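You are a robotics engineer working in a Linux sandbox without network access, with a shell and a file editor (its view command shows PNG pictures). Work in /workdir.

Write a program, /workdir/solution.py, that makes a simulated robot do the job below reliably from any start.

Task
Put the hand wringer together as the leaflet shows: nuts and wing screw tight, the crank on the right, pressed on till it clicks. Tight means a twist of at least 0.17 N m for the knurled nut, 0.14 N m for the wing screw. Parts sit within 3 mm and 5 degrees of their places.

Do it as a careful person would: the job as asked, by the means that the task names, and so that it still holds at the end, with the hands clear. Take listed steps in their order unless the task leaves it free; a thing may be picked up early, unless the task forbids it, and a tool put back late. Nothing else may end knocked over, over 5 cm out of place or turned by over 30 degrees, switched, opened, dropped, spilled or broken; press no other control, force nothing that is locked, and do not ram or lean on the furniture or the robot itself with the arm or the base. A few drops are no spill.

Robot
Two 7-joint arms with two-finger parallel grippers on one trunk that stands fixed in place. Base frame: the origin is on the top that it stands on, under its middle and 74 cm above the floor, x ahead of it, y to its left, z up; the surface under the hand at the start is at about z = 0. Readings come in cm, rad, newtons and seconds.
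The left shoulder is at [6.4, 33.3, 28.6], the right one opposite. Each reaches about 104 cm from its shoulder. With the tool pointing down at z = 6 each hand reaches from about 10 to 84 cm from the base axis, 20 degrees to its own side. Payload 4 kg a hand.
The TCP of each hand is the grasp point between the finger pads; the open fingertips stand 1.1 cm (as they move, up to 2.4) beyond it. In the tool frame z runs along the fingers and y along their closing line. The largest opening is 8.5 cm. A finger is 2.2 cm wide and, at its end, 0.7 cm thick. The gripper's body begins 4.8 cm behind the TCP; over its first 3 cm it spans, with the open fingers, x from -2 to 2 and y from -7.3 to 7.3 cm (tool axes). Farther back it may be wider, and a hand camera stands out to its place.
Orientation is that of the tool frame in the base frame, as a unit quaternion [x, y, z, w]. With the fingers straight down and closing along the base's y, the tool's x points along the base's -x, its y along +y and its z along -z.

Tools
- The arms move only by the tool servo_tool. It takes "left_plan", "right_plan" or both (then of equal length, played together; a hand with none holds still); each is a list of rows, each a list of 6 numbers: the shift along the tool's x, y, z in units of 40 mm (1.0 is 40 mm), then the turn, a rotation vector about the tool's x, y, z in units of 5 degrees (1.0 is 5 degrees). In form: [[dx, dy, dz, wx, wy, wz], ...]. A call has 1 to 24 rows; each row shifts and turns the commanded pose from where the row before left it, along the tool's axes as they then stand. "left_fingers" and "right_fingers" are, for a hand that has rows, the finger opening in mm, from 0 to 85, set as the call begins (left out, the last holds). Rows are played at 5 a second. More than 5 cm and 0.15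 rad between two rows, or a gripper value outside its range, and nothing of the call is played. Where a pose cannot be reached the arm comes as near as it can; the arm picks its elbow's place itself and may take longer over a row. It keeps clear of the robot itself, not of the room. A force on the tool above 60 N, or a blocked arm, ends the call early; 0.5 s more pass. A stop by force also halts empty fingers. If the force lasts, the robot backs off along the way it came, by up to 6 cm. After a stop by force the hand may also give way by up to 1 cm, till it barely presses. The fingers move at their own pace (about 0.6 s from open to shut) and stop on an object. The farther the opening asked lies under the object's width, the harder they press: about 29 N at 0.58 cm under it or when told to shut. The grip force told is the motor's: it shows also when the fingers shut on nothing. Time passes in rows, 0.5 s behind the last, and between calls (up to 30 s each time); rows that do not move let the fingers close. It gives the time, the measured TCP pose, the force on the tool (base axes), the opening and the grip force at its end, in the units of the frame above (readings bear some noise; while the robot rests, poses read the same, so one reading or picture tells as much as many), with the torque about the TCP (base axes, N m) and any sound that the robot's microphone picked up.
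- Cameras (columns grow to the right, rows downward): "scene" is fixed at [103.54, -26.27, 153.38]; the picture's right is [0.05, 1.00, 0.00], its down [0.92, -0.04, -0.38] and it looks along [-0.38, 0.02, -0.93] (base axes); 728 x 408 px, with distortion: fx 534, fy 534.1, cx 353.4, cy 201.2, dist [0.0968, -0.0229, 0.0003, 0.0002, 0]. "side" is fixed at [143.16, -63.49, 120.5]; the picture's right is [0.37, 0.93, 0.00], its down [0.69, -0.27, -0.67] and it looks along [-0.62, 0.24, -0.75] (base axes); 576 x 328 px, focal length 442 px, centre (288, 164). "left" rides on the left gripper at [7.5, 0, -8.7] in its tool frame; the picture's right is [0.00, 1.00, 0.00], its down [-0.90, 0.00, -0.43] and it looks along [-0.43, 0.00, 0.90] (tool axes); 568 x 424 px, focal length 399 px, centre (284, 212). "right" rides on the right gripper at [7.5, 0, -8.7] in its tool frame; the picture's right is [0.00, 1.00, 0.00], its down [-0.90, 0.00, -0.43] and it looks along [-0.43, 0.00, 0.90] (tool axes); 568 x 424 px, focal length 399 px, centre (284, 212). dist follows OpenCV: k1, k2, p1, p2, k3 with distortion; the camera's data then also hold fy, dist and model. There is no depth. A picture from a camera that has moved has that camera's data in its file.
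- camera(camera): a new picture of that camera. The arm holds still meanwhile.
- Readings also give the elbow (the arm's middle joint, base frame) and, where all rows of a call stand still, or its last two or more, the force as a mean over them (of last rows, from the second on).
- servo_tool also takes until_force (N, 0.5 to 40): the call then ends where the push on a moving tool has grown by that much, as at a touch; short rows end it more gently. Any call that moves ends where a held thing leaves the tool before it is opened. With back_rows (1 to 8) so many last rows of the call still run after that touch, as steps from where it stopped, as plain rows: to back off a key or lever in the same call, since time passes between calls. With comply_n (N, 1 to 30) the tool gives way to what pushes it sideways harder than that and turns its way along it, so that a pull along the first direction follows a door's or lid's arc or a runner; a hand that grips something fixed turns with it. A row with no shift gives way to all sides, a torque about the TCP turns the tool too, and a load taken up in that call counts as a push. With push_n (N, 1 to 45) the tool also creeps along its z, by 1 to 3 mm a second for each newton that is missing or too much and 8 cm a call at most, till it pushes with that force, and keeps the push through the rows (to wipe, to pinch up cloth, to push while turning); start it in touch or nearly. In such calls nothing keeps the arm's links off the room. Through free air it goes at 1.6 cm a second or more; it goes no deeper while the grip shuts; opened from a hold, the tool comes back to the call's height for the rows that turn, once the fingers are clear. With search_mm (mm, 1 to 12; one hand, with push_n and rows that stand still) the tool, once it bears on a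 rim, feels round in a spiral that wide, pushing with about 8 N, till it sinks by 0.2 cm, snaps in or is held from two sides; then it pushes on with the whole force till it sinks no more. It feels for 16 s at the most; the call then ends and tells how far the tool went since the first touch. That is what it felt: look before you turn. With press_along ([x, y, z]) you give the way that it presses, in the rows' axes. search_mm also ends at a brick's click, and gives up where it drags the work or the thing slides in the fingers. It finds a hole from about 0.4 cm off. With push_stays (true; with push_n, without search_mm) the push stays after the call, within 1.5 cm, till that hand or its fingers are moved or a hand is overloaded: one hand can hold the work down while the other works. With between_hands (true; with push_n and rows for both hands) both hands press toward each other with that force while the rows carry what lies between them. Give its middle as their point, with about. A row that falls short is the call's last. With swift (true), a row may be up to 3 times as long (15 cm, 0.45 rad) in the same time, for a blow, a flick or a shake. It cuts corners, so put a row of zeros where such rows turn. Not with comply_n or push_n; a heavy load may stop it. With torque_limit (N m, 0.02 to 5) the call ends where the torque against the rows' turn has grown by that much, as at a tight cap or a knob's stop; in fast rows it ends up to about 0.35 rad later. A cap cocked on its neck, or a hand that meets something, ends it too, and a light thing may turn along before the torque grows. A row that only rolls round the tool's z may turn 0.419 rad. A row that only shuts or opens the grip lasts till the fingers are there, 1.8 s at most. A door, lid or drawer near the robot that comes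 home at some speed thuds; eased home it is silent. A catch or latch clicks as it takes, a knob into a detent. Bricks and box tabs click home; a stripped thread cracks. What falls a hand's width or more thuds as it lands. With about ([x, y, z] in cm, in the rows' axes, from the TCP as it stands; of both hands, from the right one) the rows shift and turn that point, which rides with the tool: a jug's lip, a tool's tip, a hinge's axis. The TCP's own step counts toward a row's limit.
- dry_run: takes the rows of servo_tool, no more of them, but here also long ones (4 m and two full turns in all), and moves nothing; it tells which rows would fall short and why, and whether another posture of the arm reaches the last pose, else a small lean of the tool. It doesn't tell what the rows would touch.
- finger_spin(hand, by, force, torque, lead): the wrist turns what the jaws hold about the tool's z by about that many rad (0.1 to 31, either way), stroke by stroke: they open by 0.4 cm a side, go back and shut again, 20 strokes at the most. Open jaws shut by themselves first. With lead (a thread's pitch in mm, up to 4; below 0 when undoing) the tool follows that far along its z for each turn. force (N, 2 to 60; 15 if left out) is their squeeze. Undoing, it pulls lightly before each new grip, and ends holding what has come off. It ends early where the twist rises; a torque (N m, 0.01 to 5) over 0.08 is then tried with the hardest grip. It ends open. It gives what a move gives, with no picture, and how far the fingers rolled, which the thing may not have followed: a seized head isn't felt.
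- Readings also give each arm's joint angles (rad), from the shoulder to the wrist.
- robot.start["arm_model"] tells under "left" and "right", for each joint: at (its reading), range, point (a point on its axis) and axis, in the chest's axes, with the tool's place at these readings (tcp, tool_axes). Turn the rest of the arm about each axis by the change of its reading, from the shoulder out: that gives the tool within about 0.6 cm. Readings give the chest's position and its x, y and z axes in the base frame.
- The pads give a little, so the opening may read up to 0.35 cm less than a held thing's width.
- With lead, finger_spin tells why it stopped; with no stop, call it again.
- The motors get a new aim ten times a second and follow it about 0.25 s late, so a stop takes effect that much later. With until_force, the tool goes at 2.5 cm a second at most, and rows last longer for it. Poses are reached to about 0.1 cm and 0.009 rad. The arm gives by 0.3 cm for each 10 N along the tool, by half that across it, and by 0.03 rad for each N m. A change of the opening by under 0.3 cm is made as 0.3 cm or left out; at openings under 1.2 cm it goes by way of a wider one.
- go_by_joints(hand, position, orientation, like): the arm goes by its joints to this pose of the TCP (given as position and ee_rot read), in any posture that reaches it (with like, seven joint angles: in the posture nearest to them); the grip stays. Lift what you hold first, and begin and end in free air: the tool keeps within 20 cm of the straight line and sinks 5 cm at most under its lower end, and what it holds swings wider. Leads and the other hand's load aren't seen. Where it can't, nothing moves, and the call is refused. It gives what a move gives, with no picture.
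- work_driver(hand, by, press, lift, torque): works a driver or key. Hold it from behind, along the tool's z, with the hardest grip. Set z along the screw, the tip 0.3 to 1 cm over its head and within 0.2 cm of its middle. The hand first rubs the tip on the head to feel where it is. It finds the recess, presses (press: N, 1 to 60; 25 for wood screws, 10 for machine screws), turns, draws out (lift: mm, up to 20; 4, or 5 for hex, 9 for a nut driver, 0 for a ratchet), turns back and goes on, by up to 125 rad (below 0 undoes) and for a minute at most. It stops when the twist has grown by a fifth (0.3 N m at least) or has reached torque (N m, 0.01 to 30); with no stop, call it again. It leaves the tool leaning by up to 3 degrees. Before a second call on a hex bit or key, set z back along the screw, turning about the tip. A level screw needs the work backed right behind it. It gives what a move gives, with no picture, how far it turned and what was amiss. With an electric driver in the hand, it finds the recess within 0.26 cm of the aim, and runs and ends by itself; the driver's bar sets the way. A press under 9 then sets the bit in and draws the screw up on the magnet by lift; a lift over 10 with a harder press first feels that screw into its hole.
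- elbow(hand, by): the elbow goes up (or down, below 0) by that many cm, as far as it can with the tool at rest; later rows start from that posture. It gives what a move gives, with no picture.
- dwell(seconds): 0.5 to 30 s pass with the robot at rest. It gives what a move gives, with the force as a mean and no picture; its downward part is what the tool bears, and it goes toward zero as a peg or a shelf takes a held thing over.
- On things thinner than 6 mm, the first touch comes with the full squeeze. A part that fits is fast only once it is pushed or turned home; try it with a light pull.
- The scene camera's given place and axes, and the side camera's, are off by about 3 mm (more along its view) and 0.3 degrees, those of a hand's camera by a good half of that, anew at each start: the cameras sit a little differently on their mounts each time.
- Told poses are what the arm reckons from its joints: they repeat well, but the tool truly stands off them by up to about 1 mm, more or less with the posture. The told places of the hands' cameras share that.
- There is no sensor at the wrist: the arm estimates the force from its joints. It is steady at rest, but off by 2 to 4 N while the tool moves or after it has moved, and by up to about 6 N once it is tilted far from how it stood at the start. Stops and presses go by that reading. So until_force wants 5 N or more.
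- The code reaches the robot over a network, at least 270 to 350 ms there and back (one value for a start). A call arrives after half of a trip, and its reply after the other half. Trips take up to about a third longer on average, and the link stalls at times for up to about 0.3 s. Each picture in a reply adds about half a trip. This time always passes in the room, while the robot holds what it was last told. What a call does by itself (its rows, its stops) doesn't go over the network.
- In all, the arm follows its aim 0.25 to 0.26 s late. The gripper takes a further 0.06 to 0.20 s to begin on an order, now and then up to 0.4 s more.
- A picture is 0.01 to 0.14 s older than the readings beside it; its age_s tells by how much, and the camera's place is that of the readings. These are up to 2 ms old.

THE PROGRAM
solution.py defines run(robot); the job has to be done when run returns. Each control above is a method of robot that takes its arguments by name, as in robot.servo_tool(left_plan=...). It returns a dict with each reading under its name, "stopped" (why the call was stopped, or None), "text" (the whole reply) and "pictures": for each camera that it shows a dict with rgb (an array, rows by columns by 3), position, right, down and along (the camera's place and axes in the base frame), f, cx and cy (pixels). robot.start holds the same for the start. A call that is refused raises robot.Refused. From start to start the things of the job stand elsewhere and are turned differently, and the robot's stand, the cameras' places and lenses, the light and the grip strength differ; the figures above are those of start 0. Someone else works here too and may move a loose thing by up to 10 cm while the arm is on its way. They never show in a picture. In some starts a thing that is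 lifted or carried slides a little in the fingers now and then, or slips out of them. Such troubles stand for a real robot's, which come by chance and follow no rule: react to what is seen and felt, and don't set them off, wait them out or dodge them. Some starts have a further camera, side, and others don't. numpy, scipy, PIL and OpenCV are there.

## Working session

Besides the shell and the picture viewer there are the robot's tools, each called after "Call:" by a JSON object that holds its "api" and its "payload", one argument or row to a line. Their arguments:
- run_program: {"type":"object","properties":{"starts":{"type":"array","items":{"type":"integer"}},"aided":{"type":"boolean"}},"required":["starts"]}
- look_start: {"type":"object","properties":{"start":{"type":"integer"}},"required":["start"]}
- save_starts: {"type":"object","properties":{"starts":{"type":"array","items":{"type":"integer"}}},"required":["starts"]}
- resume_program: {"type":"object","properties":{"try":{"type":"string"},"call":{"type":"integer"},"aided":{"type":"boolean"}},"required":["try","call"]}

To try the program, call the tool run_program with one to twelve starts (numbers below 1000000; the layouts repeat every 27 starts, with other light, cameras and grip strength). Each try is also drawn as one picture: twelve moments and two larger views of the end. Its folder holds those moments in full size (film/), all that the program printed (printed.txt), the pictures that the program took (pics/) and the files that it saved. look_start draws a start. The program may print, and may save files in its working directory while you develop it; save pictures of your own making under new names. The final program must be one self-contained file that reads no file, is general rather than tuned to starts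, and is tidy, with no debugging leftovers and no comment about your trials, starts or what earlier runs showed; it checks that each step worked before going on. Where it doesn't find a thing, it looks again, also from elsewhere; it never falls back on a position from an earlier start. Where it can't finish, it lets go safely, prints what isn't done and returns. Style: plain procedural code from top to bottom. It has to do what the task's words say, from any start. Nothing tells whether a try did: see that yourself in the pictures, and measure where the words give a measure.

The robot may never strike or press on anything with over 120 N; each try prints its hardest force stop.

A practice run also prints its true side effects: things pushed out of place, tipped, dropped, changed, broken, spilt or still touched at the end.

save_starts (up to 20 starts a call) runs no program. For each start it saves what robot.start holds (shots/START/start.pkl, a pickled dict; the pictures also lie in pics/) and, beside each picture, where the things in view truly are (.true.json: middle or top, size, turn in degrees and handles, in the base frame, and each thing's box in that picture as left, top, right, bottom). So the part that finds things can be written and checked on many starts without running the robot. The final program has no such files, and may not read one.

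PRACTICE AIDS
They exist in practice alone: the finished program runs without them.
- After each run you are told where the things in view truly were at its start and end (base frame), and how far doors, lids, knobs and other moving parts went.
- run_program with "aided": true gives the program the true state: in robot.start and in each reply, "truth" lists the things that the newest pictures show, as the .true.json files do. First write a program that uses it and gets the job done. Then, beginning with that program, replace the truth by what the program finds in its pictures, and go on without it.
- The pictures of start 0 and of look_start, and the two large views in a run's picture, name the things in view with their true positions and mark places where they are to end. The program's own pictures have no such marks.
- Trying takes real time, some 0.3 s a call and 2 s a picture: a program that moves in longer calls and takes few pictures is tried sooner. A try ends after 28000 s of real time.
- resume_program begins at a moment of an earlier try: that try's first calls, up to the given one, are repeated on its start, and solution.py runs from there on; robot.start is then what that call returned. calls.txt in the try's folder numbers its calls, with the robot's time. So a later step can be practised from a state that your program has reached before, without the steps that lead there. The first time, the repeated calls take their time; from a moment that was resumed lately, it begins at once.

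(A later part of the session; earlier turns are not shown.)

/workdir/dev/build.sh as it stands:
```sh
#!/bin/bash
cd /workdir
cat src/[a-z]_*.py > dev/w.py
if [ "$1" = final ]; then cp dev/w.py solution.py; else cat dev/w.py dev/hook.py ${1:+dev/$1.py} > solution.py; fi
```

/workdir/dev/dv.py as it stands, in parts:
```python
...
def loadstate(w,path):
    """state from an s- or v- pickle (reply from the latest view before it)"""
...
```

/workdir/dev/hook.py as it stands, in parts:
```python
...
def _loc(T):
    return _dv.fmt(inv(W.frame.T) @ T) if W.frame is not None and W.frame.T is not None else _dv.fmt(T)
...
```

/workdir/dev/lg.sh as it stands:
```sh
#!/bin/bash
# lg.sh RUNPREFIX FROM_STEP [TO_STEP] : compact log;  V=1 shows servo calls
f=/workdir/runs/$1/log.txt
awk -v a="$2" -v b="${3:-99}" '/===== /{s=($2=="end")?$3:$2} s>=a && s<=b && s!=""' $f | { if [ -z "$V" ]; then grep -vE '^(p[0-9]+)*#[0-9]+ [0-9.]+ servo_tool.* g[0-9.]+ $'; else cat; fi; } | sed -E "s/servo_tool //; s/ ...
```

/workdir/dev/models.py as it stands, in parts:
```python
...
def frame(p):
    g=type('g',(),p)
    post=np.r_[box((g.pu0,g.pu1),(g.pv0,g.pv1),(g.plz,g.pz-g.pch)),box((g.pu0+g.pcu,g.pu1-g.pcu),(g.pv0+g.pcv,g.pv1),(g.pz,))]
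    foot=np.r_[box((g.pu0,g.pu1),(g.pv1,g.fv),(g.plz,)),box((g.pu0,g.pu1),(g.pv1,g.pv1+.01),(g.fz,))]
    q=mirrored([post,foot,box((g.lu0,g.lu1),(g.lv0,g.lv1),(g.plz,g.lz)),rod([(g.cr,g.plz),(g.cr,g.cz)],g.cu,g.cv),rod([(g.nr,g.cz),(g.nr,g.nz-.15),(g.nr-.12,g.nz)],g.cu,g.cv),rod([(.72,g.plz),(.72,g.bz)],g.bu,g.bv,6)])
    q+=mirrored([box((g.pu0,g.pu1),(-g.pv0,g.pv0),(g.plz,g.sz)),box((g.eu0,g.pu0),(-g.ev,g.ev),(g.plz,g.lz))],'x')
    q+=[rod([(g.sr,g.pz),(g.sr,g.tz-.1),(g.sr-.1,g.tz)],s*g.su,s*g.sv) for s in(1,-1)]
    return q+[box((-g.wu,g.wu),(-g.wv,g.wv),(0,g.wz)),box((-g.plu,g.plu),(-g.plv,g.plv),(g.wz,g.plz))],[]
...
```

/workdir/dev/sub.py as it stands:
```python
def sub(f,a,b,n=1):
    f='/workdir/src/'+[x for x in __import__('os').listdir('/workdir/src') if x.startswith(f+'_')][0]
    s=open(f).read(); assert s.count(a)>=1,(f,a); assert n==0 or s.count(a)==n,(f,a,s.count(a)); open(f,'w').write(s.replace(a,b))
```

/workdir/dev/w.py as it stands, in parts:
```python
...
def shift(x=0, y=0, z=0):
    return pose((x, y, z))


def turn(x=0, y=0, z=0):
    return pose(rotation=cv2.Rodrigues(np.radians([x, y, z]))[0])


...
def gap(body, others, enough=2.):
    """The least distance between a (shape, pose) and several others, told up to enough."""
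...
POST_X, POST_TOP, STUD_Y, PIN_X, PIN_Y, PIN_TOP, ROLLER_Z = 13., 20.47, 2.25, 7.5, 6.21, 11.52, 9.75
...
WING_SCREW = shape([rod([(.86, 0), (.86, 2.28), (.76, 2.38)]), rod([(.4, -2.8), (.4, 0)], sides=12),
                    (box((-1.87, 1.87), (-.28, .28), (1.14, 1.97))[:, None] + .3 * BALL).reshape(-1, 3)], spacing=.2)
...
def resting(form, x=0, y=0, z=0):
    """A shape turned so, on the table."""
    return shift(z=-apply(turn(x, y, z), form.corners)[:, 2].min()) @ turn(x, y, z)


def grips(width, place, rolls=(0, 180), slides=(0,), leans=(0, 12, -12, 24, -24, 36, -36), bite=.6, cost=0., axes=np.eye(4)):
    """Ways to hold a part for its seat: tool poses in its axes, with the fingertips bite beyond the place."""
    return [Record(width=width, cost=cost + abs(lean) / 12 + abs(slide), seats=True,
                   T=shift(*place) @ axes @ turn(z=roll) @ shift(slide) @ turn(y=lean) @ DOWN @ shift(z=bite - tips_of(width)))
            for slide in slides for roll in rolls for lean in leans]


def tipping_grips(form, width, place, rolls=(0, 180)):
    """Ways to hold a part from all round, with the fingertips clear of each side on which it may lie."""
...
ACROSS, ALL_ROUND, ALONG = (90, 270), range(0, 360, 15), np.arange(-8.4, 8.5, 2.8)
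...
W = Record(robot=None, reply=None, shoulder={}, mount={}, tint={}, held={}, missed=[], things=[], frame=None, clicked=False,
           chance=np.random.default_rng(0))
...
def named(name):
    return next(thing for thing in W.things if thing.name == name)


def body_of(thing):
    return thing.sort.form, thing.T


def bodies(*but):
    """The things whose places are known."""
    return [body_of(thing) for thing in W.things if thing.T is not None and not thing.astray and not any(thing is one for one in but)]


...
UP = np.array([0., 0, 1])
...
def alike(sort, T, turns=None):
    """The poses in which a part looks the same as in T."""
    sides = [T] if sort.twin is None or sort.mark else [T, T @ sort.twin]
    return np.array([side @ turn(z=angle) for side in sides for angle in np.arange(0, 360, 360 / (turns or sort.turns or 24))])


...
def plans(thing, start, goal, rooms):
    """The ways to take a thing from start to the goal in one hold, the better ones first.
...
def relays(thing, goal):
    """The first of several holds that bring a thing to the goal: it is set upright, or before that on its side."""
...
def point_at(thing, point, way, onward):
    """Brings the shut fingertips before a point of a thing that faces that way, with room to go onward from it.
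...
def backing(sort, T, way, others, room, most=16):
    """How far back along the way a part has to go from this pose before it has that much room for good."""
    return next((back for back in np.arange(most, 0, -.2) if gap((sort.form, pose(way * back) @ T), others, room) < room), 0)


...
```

```bash
cd /workdir/dev; python3 - <<'E'
from sub import sub
sub('h','touch = point_at(thing, point, way, -way)','touch = point_at(thing, point, way, -way / 2)')
E
cat ls.sh; for s in 39 43; do echo "#### $s"; sed -n '/===== 14/,$p' ../runs/030_start$s/log.txt | sed 's/^\(p[0-9]\+\)\+//' | grep -v '^#\|on frame\|^ TRUE.*zzz' | cut -c1-210 | head -48; done
```

```text
#!/bin/bash
# ls.sh RUN FROM TO : short summary
/workdir/dev/lg.sh $1 $2 ${3:-99} | grep -v "on frame\|check\|^ entry\|until_force.*stopped in row [0-9]* (.....\? hand): FORCE" | sed -E 's/^(p[0-9]+)+//; s/ yaw.*//; s/pressure |knurled | block//; s/stops so far[^|]*//; s/hardest press[^|]*//' | awk '/TRUE/{t=$0; next} /in hand/{h=$0; if($4!=$5)print; next} / error/{e=e" "$NF; next} /stop /{print $0, "err" e, t; e=""; t=""; next} {print}' | sed -E 's/ +/ /g' | cut -c1-${K:-150}
#### 39
===== 14 call 1462 clock 3281.5 cpu 532 wall 4123
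plan wing screw right 0.0 [41.28  7.16  6.41] [ 179.95   -0.07 -179.32]
  check wing screw 0.82 0.75 [-0.09 -0.2  -0.   -0.    0.   -0.33]
INJECT wing screw [ 2.9  8.5 30.4]
MISHAP the wing screw has slipped out of the fingers
  guesses wing screw 15 [(0.19, [19.0, 12.8, 2.9]), (0.37, [1.0, 2.2, 6.9]), (0.54, [22.3, 15.3, 2.0]), (0.61, [49.9, 8.6, 1.0]), (0.02, [3.1, 8.9, 30.6])]
  inspect wing screw 3 askew 0.29 0.52 [49.82  8.87  0.88] [ 88.89 -18.37 171.26] level 0.22 [49.73 10.42  3.08] [  0.02   0.08 -17.18]
  inspect wing screw 3 askew 0.81 0.96 [22.68 14.86  2.07] [-179.21    0.15 -112.12] level 0.27 [21.39 15.33  0.83] [90.09 -0.02 69.3 ]
none wing screw
  check wing screw 0.83 0.9 [-0.03 -0.04 -0.   -0.01 -0.02 -0.68]
rescue wing screw left 0.8 -1.17
  in hand 1 0.65 0.65 [-0.09 -0.01 -0.  ]
  put down [41.   -3.    2.39] [178.91  -0.3  180.  ] 0.03
  inspect wing screw 3 askew 0.79 0.95 [40.85 -2.78  2.03] [-178.24    0.86 -179.1 ] level 0.31 [40.82 -1.24  0.79] [90.05  0.08  1.3 ]
none wing screw
  check crank 0.8 0.67 [-0.   -0.    0.   -0.01  0.   -0.54]
  check wing screw 0.76 0.95 [ 0.01 -0.04  0.    0.01  0.02  0.44]
rescue wing screw right 0.8 -1.67
  in hand 1 0.67 0.67 [-0.07 -0.   -0.  ]
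  put down [41.   -2.99  2.41] [178.08  -0.92 180.  ] 0.11
  inspect wing screw 3 askew 0.76 0.95 [41.04 -2.85  2.06] [-178.86    0.79 -178.7 ] level 0.31 [41.07 -4.24  0.78] [  89.96   -0.08 -178.92]
none wing screw
  check crank 0.85 0.68 [ 0.03  0.02 -0.01  0.01 -0.   -0.07]
  check wing screw 0.79 0.95 [-0.01 -0.06  0.    0.01  0.02  0.51]
rescue wing screw right 0.8 -1.67
  in hand 1 0.68 0.68 [-0.02 -0.   -0.  ]
  put down [41.  -3.   2.4] [178.84  -0.91 180.  ] 0.05
  inspect wing screw 3 askew 0.75 0.94 [41.03 -2.95  2.03] [-178.22    0.79 -178.76] level 0.33 [40.81 -1.47  0.79] [90.06  0.07  7.89]
none wing screw
  check crank 0.81 0.76 [ 0.03  0.02 -0.01  0.01 -0.   -0.03]
  check wing screw 0.78 0.95 [ 0.01 -0.04  0.    0.01  0.02  0.46]
rescue wing screw right 0.8 -1.67
  in hand 1 0.76 0.76 [-0.04 -0.   -0.  ]
  put down [41.   -2.99  2.41] [178.38  -1.2  180.  ] 0.09
  inspect wing screw 3 askew 0.77 0.95 [40.98 -2.95  2.03] [-178.73    0.87 -179.27] level 0.33 [40.78 -1.44  0.78] [90.06  0.07  6.81]
none wing screw
  check crank 0.81 0.72 [ 0.01  0.02 -0.01  0.01 -0.   -0.06]
  check wing screw 0.79 0.95 [ 0.03 -0.07 -0.    0.01  0.02  0.59]
rescue wing screw right 0.8 -1.67
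  in hand 1 0.7 0.7 [-0.06 -0.   -0.  ]
  put down [41.  -3.   2.4] [178.78  -1.18 180.  ] 0.04
  inspect wing screw 3 askew 0.79 0.95 [41.07 -2.98  1.96] [-179.3     0.97 -179.19] level 0.3 [41.06 -4.35  0.78] [ 89.96  -0.08 179.87]
MISHAP the wing screw cannot be taken up
  guesses wing screw 15 [(0.37, [43.3, -2.0, 2.9]), (0.56, [42.3, -2.4, 3.0]), (0.41, [44.8, 2.3, 1.3]), (0.32, [32.5, -8.3, 2.6]), (0.34, [43.2, 4.9, 2.6]), (0.68, [41.1, -3.2, 2.2])]
  inspect wing screw 3 askew 0.79 0.94 [41.13 -3.15  2.26] [ 179.22    0.03 -179.08] level 0.29 [41.58 -4.1   0.79] [  89.94   -0.06 -165.29]
none wing screw
  check crank 0.82 0.79 [-0.01  0.01 -0.01  0.01 -0.    0.01]
  check wing screw 0.88 0.95 [0.03 0.01 0.   0.   0.01 0.34]
#### 43
===== 14 call 1044 clock 2410.0 cpu 223 wall 2914
plan wing screw right 0.0 [40.93  6.97  6.4 ] [-179.97   -0.04  179.69]
  check wing screw 0.87 0.75 [ 0.04 -0.03  0.   -0.    0.    0.48]
INJECT wing screw [ 0.1  2.6 26.1]
MISHAP the wing screw has slipped out of the fingers
  guesses wing screw 15 [(0.55, [-1.0, 2.6, 12.4]), (0.36, [-7.2, 2.9, 15.0]), (0.29, [-12.9, 13.3, 3.0]), (0.06, [0.1, 2.7, 26.1])]
  inspect wing screw 3 askew 0.25 0.91 [-0.72  2.24  9.51] [173.62 -23.7    7.79] level 0.0 False
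  inspect wing screw 3 askew 0.18 0.73 [-6.3   1.59 15.26] [ 178.93    1.55 -179.22] level 0.0 False
  guesses wing screw 28 [(0.75, [-14.2, 14.8, 0.8]), (0.33, [1.5, 2.2, 18.0]), (0.31, [-2.9, 1.7, 15.3]), (0.44, [7.8, 2.1, 18.5]), (0.34, [-10.6, -1.6, 19.3]), (0.33, [0.1, 2.8, 10.8]), (0.28, [4.8, 3.0, 11.5]
  inspect wing screw 3 askew 0.76 0.97 [-14.14  14.57   0.94] [ -92.18    6.87 -155.08] level 0.69 [-14.13  14.57   0.83] [89.99  0.04 25.17]
none wing screw
  check wing screw 0.66 0.97 [-0.   -0.    0.03  0.   -0.18  0.  ]
rescue wing screw right 0.8 -1.67
  in hand 1 0.36 0.36 [-0.04 -0.   -0.  ]
  put down [38.15 -2.85  0.85] [ 90.   0. 135.] 0.22
  inspect wing screw 3 askew 0.79 0.98 [38.01 -2.94  0.79] [ 89.46  -8.97 135.59] level 0.68 [38.   -2.93  0.8 ] [ 90.05  -0.01 135.06]
none wing screw
  check crank 0.87 0.2 [ 0.04  0.14 -0.   -0.    0.   -0.39]
  check wing screw 0.73 0.96 [-0.03  0.01  0.1   0.02  0.15 -0.  ]
rescue wing screw right 0.8 -0.77
  in hand 1 0.37 0.37 [-0.  0. -0.]
  put down [38.21 -3.    0.85] [90.  0. 90.] 0.26
  inspect wing screw 3 askew 0.78 0.99 [38.05 -2.93  0.83] [89.73  8.33 89.94] level 0.69 [38.07 -2.94  0.8 ] [90.04  0.04 90.29]
none wing screw
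  check crank 0.91 0.72 [-0.06  0.07 -0.   -0.01  0.01 -0.07]
  check wing screw 0.65 0.97 [-0.05 -0.   -0.01 -0.    1.37 -0.01]
rescue wing screw left 0.8 -1.67
  in hand 1 0.27 0.74 [-0.32  0.06  2.93]
  put down [38.   -3.21  0.85] [90.  0.  0.] 0.14
  inspect wing screw 3 askew 0.76 0.97 [37.93 -2.94  0.79] [89.7   8.   -0.27] level 0.67 [37.93 -2.94  0.79] [89.97  0.04 -0.47]
none wing screw
  check crank 0.86 0.61 [ 0.03  0.05 -0.01  0.01  0.01 -0.11]
  check wing screw 0.74 0.97 [ 0.15  0.   -0.02 -0.   -1.36 -0.  ]
rescue wing screw right 4.35 -1.51
  in hand 1 0.6 0.6 [-0.04 -0.    0.  ]
  put down [38.   -3.21  0.85] [90.  0.  0.] 0.24
  inspect wing screw 3 askew 0.77 0.97 [37.92 -3.32  0.82] [89.81  8.14  1.69] level 0.71 [37.92 -3.31  0.79] [89.97  0.04  1.29]
none wing screw
  check crank 0.88 0.65 [ 0.03  0.03 -0.    0.01  0.01 -0.03]
  check wing screw 0.7 0.97 [ 0.13  0.   -0.04 -0.   -1.16 -0.  ]
rescue wing screw right 4.35 -1.51
  in hand 1 0.59 0.59 [-0.06 -0.   -0.  ]
  put down [38.   -3.21  0.85] [90.  0.  0.] 0.23
  inspect wing screw 3 askew 0.79 0.96 [37.84 -3.3   0.77] [91.95  7.14  1.52] level 0.76 [37.84 -3.28  0.79] [89.98  0.04  1.53]
MISHAP the wing screw cannot be taken up
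  guesses wing screw 15 [(0.79, [37.9, -2.9, 0.8]), (0.72, [37.9, -2.9, 1.0]), (0.38, [46.9, 1.1, 1.8]), (0.22, [41.2, 7.5, 2.4]), (0.3, [43.0, 7.3, 2.8]), (0.83, [37.8, -3.0, 0.7])]
  inspect wing screw 3 askew 0.8 0.99 [37.85 -3.28  0.74] [87.41  7.03  0.99] level 0.67 [37.84 -3.27  0.79] [89.97  0.04  1.08]
none wing screw
```

```bash
cd /workdir/dev; grep -n "way / 2" ../src/h_fitting.py; cat > t_edit.py <<'E'
from sub import sub
sub('b','''def tipping_grips(form, width, place, rolls=(0, 180)):
    """Ways to hold a part from all round, with the fingertips clear of each side on which it may lie."""''','''def tipping_grips(form, width, place, rolls=(0, 180), seats=()):
    """Ways to hold a part from all round, with the fingertips clear of each side on which it may lie.

    seats: the leans that also do for its seat."""''')
sub('b','cost=4., seats=False,','cost=4., seats=abs(lean) in seats,')
sub('b','''                       + grips(4.4, (0, 0, 1.7), ACROSS, leans=range(-48, 49, 12), cost=1),''','''                       + grips(4.4, (0, 0, 1.7), ACROSS, cost=1) + tipping_grips(WING_SCREW, 4.4, (0, 0, 1.55), ACROSS, (45, 60)),''')
sub('b',"2, [shift(z=3.15)], (dict(x=90),)),","2, [shift(z=3.15)], (dict(x=90), dict(x=180))),")
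E
python3 t_edit.py; ./build.sh x_a; cat > t_tmp.py <<'E'
from dv import *
import w
from w import *
for run,T in (('030_start43',shift(-14.13,14.57)@turn(z=25)@resting(WING_SCREW,x=90)),('030_start39',shift(22.68,14.86)@turn(z=-112)@resting(WING_SCREW,x=180))):
    loadstate(w,f'/workdir/runs/{run}/s14.pkl');W.missed=[]
    th=named('wing screw');th.T=W.frame.T@T
    seat=W.frame.T@shift(z=POST_TOP+2.73);sort=th.sort;way=UP
    built = [body_of(thing) for thing in W.things if thing.fixed]
    entry = backing(sort, seat, way, built, .3) + .6
    hover = max(entry, backing(sort, seat, way, built, .9) + .3)
    goal=Record(poses=alike(sort, seat, 24), way=way, hover=hover, drop=1.5, seat=True)
    def tell():
        t=time.time();p=next(itertools.chain(plans(th,th.T,goal,{}),relays(th,goal)),None)
        print(run,w._loc(th.T),'->',p and (p.hand,p.goal is goal,p.hold.cost,w._loc(th.T@p.hold.T),w._loc(p.target@p.hold.T)),round(time.time()-t,1));return p
    p=tell()
    if p and p.goal is not goal: th.T=p.target;tell()
    if '43' in run:
        rng=np.random.default_rng(0)
        for k in range(12):
            th.T=W.frame.T@shift(rng.uniform(-25,35),rng.choice([-1,1])*rng.uniform(13,19))@turn(z=rng.uniform(0,360))@resting(WING_SCREW,x=90)
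            if gap(body_of(th),bodies(th))>.3: tell()
E
python3 t_tmp.py
```

```text
226:    touch = point_at(thing, point, way, -way / 2)
030_start43 [-14.13  14.57   0.85] [90.  0. 25.] -> ('right', False, 4.0, '[-13.47  13.17   2.45] [180.   0. -65.]', '[38.   -4.76  2.45] [-180.    0.  -90.]') 0.5
030_start43 [38.   -3.21  0.85] [90.  0.  0.] -> ('right', True, 4.0, '[38.   -5.89  2.31] [180.  45. -90.]', '[ 0.    1.46 25.88] [180. -45. -90.]') 0.0
030_start43 [13.22 13.25  0.85] [90.    0.    5.95] -> ('left', False, 4.0, '[13.38 11.7   2.45] [180.     0.    95.95]', '[38.   -4.76  2.45] [180.   0.  90.]') 0.4
030_start43 [ 23.8  -18.48   0.85] [  90.      0.   -141.61] -> ('right', False, 4.0, '[ 22.83 -17.26   2.45] [180.     0.   128.39]', '[38.   -4.76  2.45] [-180.    0.  -90.]') 0.4
030_start43 [18.77 18.61  0.85] [ 90.     0.   -66.29] -> ('left', False, 4.0, '[16.97 17.82  2.47] [ 180.     15.   -156.29]', '[38.   -5.17  2.47] [180.  15. -90.]') 0.4
030_start43 [-24.84  18.14   0.85] [90.    0.   12.09] -> ('right', True, 4.0, '[-24.34  15.85   2.45] [180.    30.   -77.91]', '[-0.41  1.54 25.55] [180. -60. -75.]') 0.1
030_start43 [18.78 18.18  0.85] [  90.      0.   -165.07] -> None 3.1
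030_start43 [ -7.02 -15.54   0.85] [90.   0.  10.2] -> ('right', True, 4.0, '[ -6.54 -18.17   2.31] [180.   45.  -79.8]', '[ 0.    1.46 25.88] [180. -45. -90.]') 0.0
030_start43 [-1.98 18.98  0.85] [90.   0.  -6.9] -> ('right', False, 4.0, '[-2.22 17.03  2.47] [180.   15.  -96.9]', '[38.   -5.17  2.47] [180.  15. -90.]') 0.4
030_start43 [16.13 17.13  0.85] [ 90.     0.   140.01] -> ('left', False, 4.0, '[16.86 18.    2.47] [-180.     15.   -129.99]', '[38.   -4.35  2.47] [180.  15.  90.]') 0.4
030_start43 [-16.89  17.33   0.85] [  90.      0.   -170.87] -> ('right', False, 4.0, '[-17.14  18.86   2.45] [180.     0.    99.13]', '[38.   -4.76  2.45] [-180.    0.  -90.]') 0.4
030_start43 [ -6.39 -18.34   0.85] [ 90.     0.   -23.74] -> ('right', True, 4.0, '[ -7.33 -20.49   2.45] [ 180.     30.   -113.74]', '[-0.41  1.54 25.55] [180. -60. -75.]') 0.0
030_start39 [22.68 14.86  2.38] [-180.    0. -112.] -> None 3.1
```

```bash
cd /workdir/dev; show(){ echo "#### $1"; sed -n "/===== $2 /,\$p" ../runs/030_start$1/log.txt | sed 's/^\(p[0-9]\+\)\+//' | grep -v '^#\|on frame\|  check\|  error\| entry' | sed -E 's/ +/ /g' | cut -c1-190 | head -$3; }; grep -h "=====" ../runs/030_start{35,40,42,44}/log.txt | awk '{print $2}' | tr '\n' ' '; echo; show 35 2 30; show 40 12 22
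```

```text
0 1 2 0 1 2 3 4 5 6 7 8 9 10 11 12 0 1 2 3 4 5 6 7 8 9 10 11 12 13 14 15 16 0 1 2 3 4 5 6 
#### 35
===== 2 bearing block call 129 clock 289.4 cpu 57 wall 505
none bearing block
MISHAP the bearing block cannot be taken up
 guesses bearing block 15 [(0.37, [-2.9, 24.8, 2.8]), (0.52, [-3.7, 25.7, 3.3]), (0.79, [-4.0, 24.8, 3.3])]
 inspect bearing block 3 askew 0.72 0.68 [-5.28 25.27 5.93] [-169.28 26.1 177.99] level 0.24 [-6.55 25.6 1.73] [90.06 0.1 69.7 ]
 TRUE bearing block [-4.09 24.59 3.34] off [-0.01 -0.11 -0.11] tilt 152 yaw -47.0
 TRUE bearing block [-13.09 -0.16 10.69] off [-0.08 -0.12 -0.02] tilt 0 yaw 135.0
none bearing block
MISHAP the bearing block cannot be taken up
 guesses bearing block 15 [(0.18, [5.3, 10.1, 1.4]), (0.61, [-3.7, 24.3, 3.3]), (0.07, [2.2, 8.8, 3.0]), (0.17, [-5.1, 3.0, 8.0]), (0.22, [-0.7, 2.7, 7.0]), (0.1, [-11.9, 4.0, 7.1]), (0.11, 
 inspect bearing block 3 askew 0.72 0.7 [-5.27 25.21 5.99] [-169.22 25.88 178.06] level 0.25 [-6.73 25.34 1.73] [90.06 0.11 72.92]
 TRUE bearing block [-4.09 24.59 3.34] off [-0.01 -0.05 -0.15] tilt 152 yaw -47.0
 TRUE bearing block [-13.09 -0.16 10.69] off [-0.08 -0.12 -0.02] tilt 0 yaw 135.0
none bearing block
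MISHAP the bearing block cannot be taken up
 guesses bearing block 15 [(0.19, [4.9, 10.2, 1.4]), (0.52, [-4.6, 24.6, 2.6]), (0.08, [4.6, 8.4, 2.8]), (0.14, [-6.8, 3.9, 5.5]), (0.1, [-9.3, 5.8, 7.8]), (0.16, [-0.2, 2.6, 7.8]), (0.09, [
 inspect bearing block 3 askew 0.8 0.63 [-5.28 25.23 5.96] [-169.55 25.84 177.95] level 0.22 [-3.21 23.09 1.73] [ 90.03 -0.12 -153.16]
 TRUE bearing block [-4.09 24.59 3.34] off [ 0. -0.08 -0.13] tilt 152 yaw -47.0
 TRUE bearing block [-13.09 -0.16 10.69] off [-0.08 -0.12 -0.02] tilt 0 yaw 135.0
none bearing block
MISHAP the bearing block cannot be taken up
 guesses bearing block 15 [(0.34, [-3.9, 26.3, 1.4]), (0.48, [-3.6, 25.6, 3.2]), (0.79, [-4.1, 24.8, 3.3])]
 inspect bearing block 3 askew 0.72 0.67 [-5.31 25.26 5.92] [-169.04 26.05 178.03] level 0.24 [-4.16 25.4 5.59] [179.98 0.12 34.41]
 TRUE bearing block [-4.09 24.59 3.34] off [ 0.03 -0.08 -0.09] tilt 152 yaw -47.0
 TRUE bearing block [-13.09 -0.16 10.69] off [-0.08 -0.12 -0.02] tilt 0 yaw 135.0
none bearing block
MISHAP the bearing block cannot be taken up
 guesses bearing block 15 [(0.17, [3.9, 10.1, 1.4]), (0.55, [-3.8, 24.4, 3.5]), (0.19, [3.1, 9.8, 4.3]), (0.13, [-5.2, 3.0, 8.1]), (0.29, [-0.1, 2.7, 7.9]), (0.09, [-9.4, 3.3, 8.5]), (0.13, 
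 inspect bearing block 3 askew 0.71 0.67 [-5.31 25.24 5.97] [-169.05 26.02 178.03] level 0.27 [-4.62 24.98 -0.06] [ -0.04 -0.11 -118.99]
 TRUE bearing block [-4.09 24.59 3.34] off [ 0.03 -0.07 -0.14] tilt 152 yaw -47.0
#### 40
===== 12 -1 call 574 clock 1234.6 cpu 142 wall 1657
plan knurled nut left 3.45 [26.75 16.5 2.53] [-179.96 -36.06 105.38]
INJECT knurled nut [-13.1 -15.2 16.5]
MISHAP the knurled nut has slipped out of the fingers
 guesses knurled nut 15 [(0.0, [-13.1, -15.2, 16.5])]
 guesses knurled nut 28 [(0.02, [-0.6, 1.0, 23.9]), (0.0, [-12.9, -15.0, 16.9])]
 inspect knurled nut 3 askew 0.1 1.0 [-12.52 -13.55 14.66] [-64.18 -40.57 -13.27] level 0.0 [-12.39 -9.28 -0.01] [ -0.07 0. -134.53]
 guesses knurled nut 80 [(0.71, [-54.6, -65.9, 1.2]), (0.05, [0.0, -0.4, 22.1]), (0.28, [12.3, 8.3, 5.0]), (0.0, [-13.0, -15.0, 16.9])]
 guesses knurled nut 30 [(0.05, [0.0, -0.4, 22.1]), (0.61, [16.4, -2.5, 4.5]), (0.5, [13.6, 8.2, 5.2]), (0.0, [-12.8, -15.2, 16.7])]
 inspect knurled nut 3 askew 0.41 0.78 [16.3 -1.63 3.63] [ 52.55 31.32 -111.94] level 0.0 False
 inspect knurled nut 2 askew 0.76 0.45 [12.38 8.41 2.64] [-76.22 -14.44 177.63] level 0.0 False
 inspect knurled nut 3 askew 0.07 1.0 [-11.62 -12.02 18.1 ] [115.64 -7.12 -11.71] level 0.0 False
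CRASH File "solution.py", line 1924, in attempt
 regroup()
 ~~~~~~~^^
 File "solution.py", line 1916, in regroup
 find_again(thing, [])
 ~~~~~~~~~~^^^^^^^^^^^
 File "solution.py", line 1231, in find_again
 raise Stuck(f'the {thing.name} is nowhere to be seen')
<run_path>.Stuck: the knurled nut is nowhere to be seen
```

```bash
cd /workdir/dev; show(){ echo "#### $1"; sed -n "/===== $2 /,\$p" ../runs/030_start$1/log.txt | sed 's/^\(p[0-9]\+\)\+//' | grep -v '^#\|on frame\|  check\|  error\| entry' | sed -E 's/ +/ /g' | cut -c1-190 | head -$3; }; show 35 1 8; show 42 15 32; show 44 4 50
```

```text
#### 35
===== 1 bearing block call 70 clock 163.0 cpu 46 wall 349
plan bearing block right 3.0 [22.05 13.03 6.3 ] [179.88 35.92 -88.35]
INJECT bearing block [ 3. 9.1 24.3]
MISHAP the bearing block has slipped out of the fingers
 guesses bearing block 15 [(0.35, [-4.1, 26.2, 1.7]), (0.56, [-3.7, 26.2, 2.2]), (0.03, [-17.0, -11.4, 3.3]), (0.0, [3.0, 9.1, 24.2])]
 inspect bearing block 3 askew 0.78 0.58 [-5.3 25.25 5.91] [-169.31 26.24 178.05] level 0.25 [-2.56 24.02 1.72] [ 90.02 -0.12 -148.37]
 TRUE bearing block [-4.09 24.59 3.34] off [ 0. -0.09 -0.09] tilt 152 yaw -47.0
 TRUE bearing block [29.17 7.81 2.71] off [-0.04 -0.07 -0.04] tilt 0 yaw 175.0
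#### 42
===== 15 -1 call 699 clock 1954.4 cpu 132 wall 2497
plan feed board right 0.0 [-32.86 -5.57 2.32] [ 179.82 0.02 -172.1 ]
 TRUE feed board [ -5.03 -11.76 13.08] off [-0.15 -0. -0.04] tilt 21 yaw 135.0
 in hand 1 0.62 0.62 [ 0.02 0. -0. ]
INJECT feed board [-3. -9.9 13. ]
MISHAP the feed board has slipped out of the fingers
 guesses feed board 15 [(0.25, [-6.2, -12.2, 5.8]), (0.59, [-1.2, -11.0, 9.3]), (0.52, [-1.6, -10.3, 13.6]), (0.06, [-3.1, -9.9, 13.0])]
 inspect feed board 3 askew 0.23 1.0 [ -1.73 -11.21 9.33] [ 72.28 50. -12.82] level 0.0 False
 inspect feed board 3 askew 0.5 1.0 [-2.79 -8.24 12.23] [104.78 64.32 13.48] level 0.0 False
 guesses feed board 28 [(0.32, [-4.7, -15.5, 0.5]), (0.6, [-3.0, -15.4, 1.7]), (0.37, [-3.3, -12.7, 7.7]), (0.25, [-3.2, -12.5, 9.6]), (0.06, [-3.2, -9.9, 13.3])]
 inspect feed board 3 askew 0.94 1.0 [ -2.9 -15.34 0.61] [ 0.24 -4.24 1.73] level 0.0 False
 TRUE feed board [-33.25 3.21 0.65] off [-0.04 0.19 0.06] tilt 0 yaw 132.0
 TRUE feed board [ -2.99 -15.18 1.27] off [-0.04 0.15 0.11] tilt 176 yaw 137.0
plan feed board right 0.0 [-33.2 3.02 2.35] [179.84 -0.06 176.97]
 TRUE feed board [ -5.03 -11.61 12.68] off [-0.04 0.12 -0.42] tilt 21 yaw 135.0
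 in hand 1 0.48 0.93 [-0.02 0.5 -0.16]
 TRUE feed board [-0.08 -6.81 13.19] off [-0.08 -0.07 0.08] tilt 21 yaw 135.0
 TRUE feed board [-0.08 -6.81 13.19] off [-0.08 -0.07 0.08] tilt 21 yaw 135.0
 in hand 2 0.8 0.8 [0.24 0.17 0.1 ]
 TRUE feed board [ 0.06 -6.81 13.09] off [ 0.14 -0.12 0.29] tilt 21 yaw 135.0
 TRUE feed board [ 0.06 -6.81 13.09] off [ 0.14 -0.12 0.29] tilt 21 yaw 135.0
 in hand 2 0.62 0.62 [-0.26 -0.07 0.04]
 TRUE feed board [-0.15 -6.59 12.8 ] off [-0.09 -0.05 0.27] tilt 20 yaw 135.0
 TRUE feed board [-0.15 -6.59 12.8 ] off [-0.09 -0.05 0.27] tilt 20 yaw 135.0
 in hand 2 0.95 0.95 [ 0.01 -0.14 0.01]
 TRUE feed board [ 0.13 -6.59 12.9 ] off [-0.01 -0.03 0.11] tilt 21 yaw 135.0
 TRUE feed board [ 0.13 -6.59 12.9 ] off [-0.01 -0.03 0.11] tilt 21 yaw 135.0
 in hand 2 0.8 0.8 [0.25 0.2 0.08]
 stop 0.0 short -0.22 [-0.18 0.04 -0.22]
 sits feed board 0.98 0.9 short 0.44 [ 0.04 -6.21 10.14] [-0.08 -0.12 -0.09]
 TRUE feed board [-0.08 -6.09 10.8 ] off [-0.08 0.18 -0.86] tilt 0 yaw 135.0
 TRUE feed board [ -2.99 -15.18 1.27] off [-0.04 0.15 0.11] tilt 176 yaw 137.0
#### 44
===== 4 short roller call 180 clock 404.2 cpu 88 wall 705
plan short roller right 1.0 [ 9.26 -13.18 3.36] [-179.99 -11.96 179.89]
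 TRUE short roller [ 0.05 0.12 22.97] off [-0.02 0.03 -0. ] tilt 90 yaw -135.0
 TRUE short roller [ 0.05 0.12 22.97] off [-0.02 0.03 -0. ] tilt 90 yaw -135.0
 in hand 2 0.79 0.79 [ 0.02 -0.03 0.04]
 TRUE short roller [ 0.13 0.05 15.97] off [ 0.12 0.05 -0.04] tilt 90 yaw -135.0
 TRUE short roller [ 0.13 0.05 15.97] off [ 0.12 0.05 -0.04] tilt 90 yaw -135.0
 in hand 2 0.88 0.88 [-0.02 -0.01 0.01]
 stop 0.0 short -0.05 [ 0.06 -0.01 -0.05]
 sits short roller 0.92 0.78 short 0.76 [ 0.03 0.02 13.3 ] [-0.01 -0.11 -0.14]
 TRUE short roller [ 0.06 -0.02 13.27] off [ 0.06 -0.02 -0.08] tilt 90 yaw -135.0
===== 5 pressure block call 205 clock 452.3 cpu 93 wall 762
plan pressure block right 1.0 [25.55 6.23 2.8 ] [-179.98 11.99 -104.41]
 TRUE pressure block [-12.96 -0.02 25.47] off [0. 0. 0.03] tilt 0 yaw 135.0
 TRUE pressure block [-12.96 -0.02 25.47] off [0. 0. 0.03] tilt 0 yaw 135.0
 in hand 2 0.74 0.74 [ 0. -0.1 0.02]
 TRUE pressure block [-12.96 -0.02 22.57] off [ 0.06 0.03 -0.2 ] tilt 0 yaw 135.0
 TRUE pressure block [-12.96 -0.02 22.57] off [ 0.06 0.03 -0.2 ] tilt 0 yaw 135.0
 in hand 2 0.65 0.65 [-0.01 0.06 0.01]
 stop 1.8 short -0.17 [ 0.06 -0.02 -0.17]
 sits pressure block 0.76 0.6 short 0.37 [-13. -0.04 13.79] [ 0.09 -0.03 -0.29]
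 TRUE pressure block [-12.95 -0.02 15.27] off [ 0.05 -0.02 -0.01] tilt 1 yaw 135.0
 TRUE pressure block [18.02 1.82 1.48] off [ 0.02 0.06 -0.01] tilt 0 yaw 121.0
===== 6 pressure block call 234 clock 515.5 cpu 97 wall 835
relay pressure block right 5.0 [19.63 1.34 2.64] [180. 23.99 -14.35]
INJECT pressure block [28.7 -4. 12. ]
MISHAP the pressure block has slipped out of the fingers
 guesses pressure block 15 [(0.66, [19.6, -9.7, 1.5]), (0.75, [19.6, -9.6, 1.7]), (0.0, [28.5, -3.6, 11.9])]
 inspect pressure block 3 askew 0.87 0.98 [19.48 -9.72 0.22] [ -7.22 -0.05 -43.06] level 0.61 [19.62 -9.54 -0.01] [ 0. -0.02 -43.5 ]
 TRUE pressure block [-12.95 -0.02 15.17] off [ 0.05 0.02 -0.12] tilt 2 yaw 135.0
 TRUE pressure block [19.51 -9.56 1.68] off [-0.1 0.02 -0.03] tilt 8 yaw 92.0
relay pressure block left 1.0 [19.97 -9.19 2.97] [-179.95 -19.22 -133.07]
 TRUE pressure block [37.96 -2.98 4.58] off [-0.03 -0. 0.1 ] tilt 1 yaw -45.0
 in hand 1 0.88 0.88 [0.03 0. 0. ]
 put down [38. -3. 0.] [ 0. 0. 180.] 0.33
plan pressure block right 0.0 [38. -3. 2.86] [-180. 0. -90.]
 TRUE pressure block [12.92 -0.16 25.27] off [ 0.02 -0.01 -0.02] tilt 0 yaw -45.0
 TRUE pressure block [12.92 -0.16 25.27] off [ 0.02 -0.01 -0.02] tilt 0 yaw -45.0
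 in hand 2 0.89 0.89 [ 0.03 -0.05 0.01]
 TRUE pressure block [13.06 -0.01 22.67] off [-0.01 0.01 -0.03] tilt 0 yaw -45.0
 TRUE pressure block [13.06 -0.01 22.67] off [-0.01 0.01 -0.03] tilt 0 yaw -45.0
 in hand 2 0.85 0.85 [ 0.02 -0.03 0.01]
 stop 1.5 short -0.06 [ 0.03 -0.05 -0.06]
 sits pressure block 0.34 0.69 short 0.69 [13.03 -0.04 13.72] [ 0.04 -0.15 179.36]
 TRUE pressure block [-12.95 -0.02 15.17] off [ 0.05 0.02 -0.12] tilt 2 yaw 135.0
 TRUE pressure block [13.07 -0.02 15.97] off [ 0.07 -0.02 0.69] tilt 3 yaw -45.0
 sits pressure block 0.35 0.79 short 0.7 [13.04 -0.02 13.73] [ 0.02 -0.08 179.28]
 TRUE pressure block [-12.95 -0.02 15.17] off [ 0.05 0.02 -0.12] tilt 2 yaw 135.0
 TRUE pressure block [13.07 -0.02 15.97] off [ 0.07 -0.02 0.69] tilt 3 yaw -45.0
 sits pressure block 0.39 0.78 short 0.71 [13.01 0.02 13.94] [ 0.34 -0.38 179.67]
```

```bash
cd /workdir/dev; show(){ echo "#### $1"; sed -n "/===== $2 /,\$p" ../runs/030_start$1/log.txt | sed 's/^\(p[0-9]\+\)\+//' | grep -v '^#\|on frame\|  check\|  error\| entry\|TRUE.*-12.95' | sed -E 's/ +/ /g' | cut -c1-170 | sed -n "$3p"; }; show 42 16 1,34; show 44 6 22,50; grep -n "stop 1.5" -B4 -A3 ../runs/030_start44/log.txt | cut -c1-200
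```

```text
#### 42
===== 16 1 call 799 clock 2150.9 cpu 178 wall 2731
none feed board
rescue feed board right 5.2 2.3
 TRUE feed board [37.82 -6.08 3.57] off [-0.11 -0.12 0.08] tilt 180 yaw -134.0
 in hand 1 0.89 0.89 [ 0.07 0. -0. ]
 put down [38. -6. 0.] [ 0. 0. 90.] 0.17
 inspect feed board 3 askew 0.99 1.0 [37.99 -6.08 -0.19] [-0.06 0.09 90.31] level 0.97 [37.98 -6.03 -0.05] [ -0.04 0.17 -89.63]
 TRUE feed board [-0.08 -6.09 10.8 ] off [-0.12 0.12 0.11] tilt 0 yaw 135.0
 TRUE feed board [38.03 -6. 0.57] off [0.05 0.03 0.07] tilt 180 yaw -135.0
plan feed board right 0.0 [37.98 -6.04 2.26] [179.96 0.17 -89.63]
 TRUE feed board [-4.81 11.79 13.16] off [0.13 0.02 0.06] tilt 159 yaw 135.0
 in hand 1 0.54 0.54 [-0.02 -0. -0. ]
 TRUE feed board [ 0.14 6.84 13.14] off [0.1 0.07 0.04] tilt 159 yaw 135.0
 TRUE feed board [ 0.14 6.84 13.14] off [0.1 0.07 0.04] tilt 159 yaw 135.0
 in hand 2 0.8 0.8 [-0.06 0.18 -0.11]
 TRUE feed board [ 0.14 6.84 12.94] off [0.07 0.09 0.23] tilt 159 yaw 135.0
 TRUE feed board [ 0.07 6.77 12.94] off [0. 0.02 0.23] tilt 159 yaw 135.0
 in hand 2 0.49 0.49 [0.25 0.17 0.05]
 TRUE feed board [ 0.28 6.84 13.24] off [0.26 0.15 0.41] tilt 159 yaw 135.0
 TRUE feed board [ 0.28 6.84 13.24] off [0.26 0.15 0.41] tilt 159 yaw 135.0
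 in hand 2 0.48 0.48 [-0.33 0.03 -0.02]
 TRUE feed board [ 0.07 6.63 13.04] off [-0.05 0.15 0.42] tilt 159 yaw 135.0
 TRUE feed board [ 0.07 6.63 13.04] off [-0.05 0.15 0.42] tilt 159 yaw 135.0
 in hand 2 0.49 0.49 [ 0.23 -0.04 0.07]
 stop 0.0 short 0.21 [-0.04 0.08 0.19]
 sits feed board 0.34 0.98 short 0.37 [-0.01 6.11 10.15] [ -0.06 0.01 179.95]
 TRUE feed board [-0.08 -6.09 10.8 ] off [-0.12 0.12 0.11] tilt 0 yaw 135.0
 TRUE feed board [-0.5 2.68 9.82] off [-0.5 -3.58 -1.84] tilt 74 yaw 135.0
 sits feed board 0.3 0.97 short 0.32 [-0.01 6.11 10.15] [ -0.05 -0. 179.94]
 TRUE feed board [-0.08 -6.09 10.8 ] off [-0.12 0.12 0.11] tilt 0 yaw 135.0
 TRUE feed board [-0.5 2.68 9.82] off [-0.5 -3.58 -1.84] tilt 74 yaw 135.0
 sits feed board 0.24 0.99 short 0.26 [-0.02 6.11 10.15] [ -0.05 0.04 179.94]
 TRUE feed board [-0.08 -6.09 10.8 ] off [-0.12 0.12 0.11] tilt 0 yaw 135.0
 TRUE feed board [-0.5 2.68 9.82] off [-0.5 -3.58 -1.84] tilt 74 yaw 135.0
#### 44
 sits pressure block 0.35 0.79 short 0.7 [13.04 -0.02 13.73] [ 0.02 -0.08 179.28]
 TRUE pressure block [13.07 -0.02 15.97] off [ 0.07 -0.02 0.69] tilt 3 yaw -45.0
 sits pressure block 0.39 0.78 short 0.71 [13.01 0.02 13.94] [ 0.34 -0.38 179.67]
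 TRUE pressure block [13.07 -0.02 15.97] off [ 0.07 -0.02 0.69] tilt 3 yaw -45.0
MISHAP the pressure block does not sit in its place
 guesses pressure block 15 [(0.64, [12.7, -0.1, 15.0]), (0.89, [13.1, 0.1, 15.9])]
 inspect pressure block 3 askew 0.86 0.79 [13.1 -0.06 14.49] [-2.99 -1.96 -0.13] level 0.0 False
 TRUE pressure block [13.07 -0.02 15.97] off [ 0.02 -0.04 -0.01] tilt 3 yaw -45.0
none pressure block
MISHAP the pressure block cannot be taken up
 guesses pressure block 15 [(0.57, [13.2, -0.1, 15.1]), (0.84, [13.1, 0.1, 16.0])]
 inspect pressure block 3 askew 0.84 0.77 [13.1 -0.05 14.46] [-3.2 -1.86 -0.07] level 0.0 False
 TRUE pressure block [13.07 -0.02 15.97] off [ 0.02 -0.04 0.02] tilt 3 yaw -45.0
none pressure block
MISHAP the pressure block cannot be taken up
 guesses pressure block 15 [(0.76, [12.8, -0.0, 15.4]), (0.84, [13.1, 0.1, 16.0])]
 inspect pressure block 3 askew 0.86 0.8 [13.09 -0.06 14.46] [-3.15 -1.85 -0.06] level 0.0 False
 TRUE pressure block [13.07 -0.02 15.97] off [ 0.03 -0.03 0.02] tilt 3 yaw -45.0
none pressure block
MISHAP the pressure block cannot be taken up
 guesses pressure block 15 [(0.39, [13.1, -0.1, 14.8]), (0.88, [13.1, 0.0, 16.0])]
 inspect pressure block 3 askew 0.84 0.77 [13.09 -0.04 14.47] [-3.14 -1.91 -0.06] level 0.0 False
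 TRUE pressure block [13.07 -0.02 15.97] off [ 0.03 -0.06 0.01] tilt 3 yaw -45.0
none pressure block
MISHAP the pressure block cannot be taken up
 guesses pressure block 15 [(0.73, [13.0, 0.1, 15.7]), (0.82, [13.1, 0.1, 16.0])]
 inspect pressure block 3 askew 0.85 0.77 [13.11 -0.04 14.48] [-3.21 -1.86 -0.05] level 0.0 False
 TRUE pressure block [13.07 -0.02 15.97] off [ 0. -0.06 -0. ] tilt 3 yaw -45.0
none pressure block
404-  on frame left [0.79 0.48] [ 0.04  0.08 -0.09  0.02 -0.08 -0.08]
405-  in hand 2 0.85 0.85 [ 0.02 -0.03  0.01]
406-  error [ 0.06 -0.01  0.05  0.1  -0.01  0.05] 0.07
407-#321 690.7 servo_tool {'right_plan': 21, 'until_force': 7} [13.04 -0.13 18.14] [-179.95   -0.52  -90.06] F[-0.6, 1.1, 1.2] w2.92 g32.6 stopped in row 21 (right hand): the force on the tool changed
408:  stop 1.5 short -0.06 [ 0.03 -0.05 -0.06]
409-#322 692.6 servo_tool {'right_plan': 3, 'right_fingers': 37.0} [13.04 -0.13 18.14] [-179.95   -0.52  -90.06] F[-0.2, 1.0, 0.4] w3.73 g0.1 
410-#323 694.6 servo_tool {'right_plan': 6} [13.07 -0.13 23.1 ] [-179.95   -0.52  -90.06] F[0.6, 2.7, -2.9] w3.73 g0.1 
411-p324  on frame right [0.88 0.37] [ 0.01 -0.02  0.07 -0.08 -0.03 -0.02]
```

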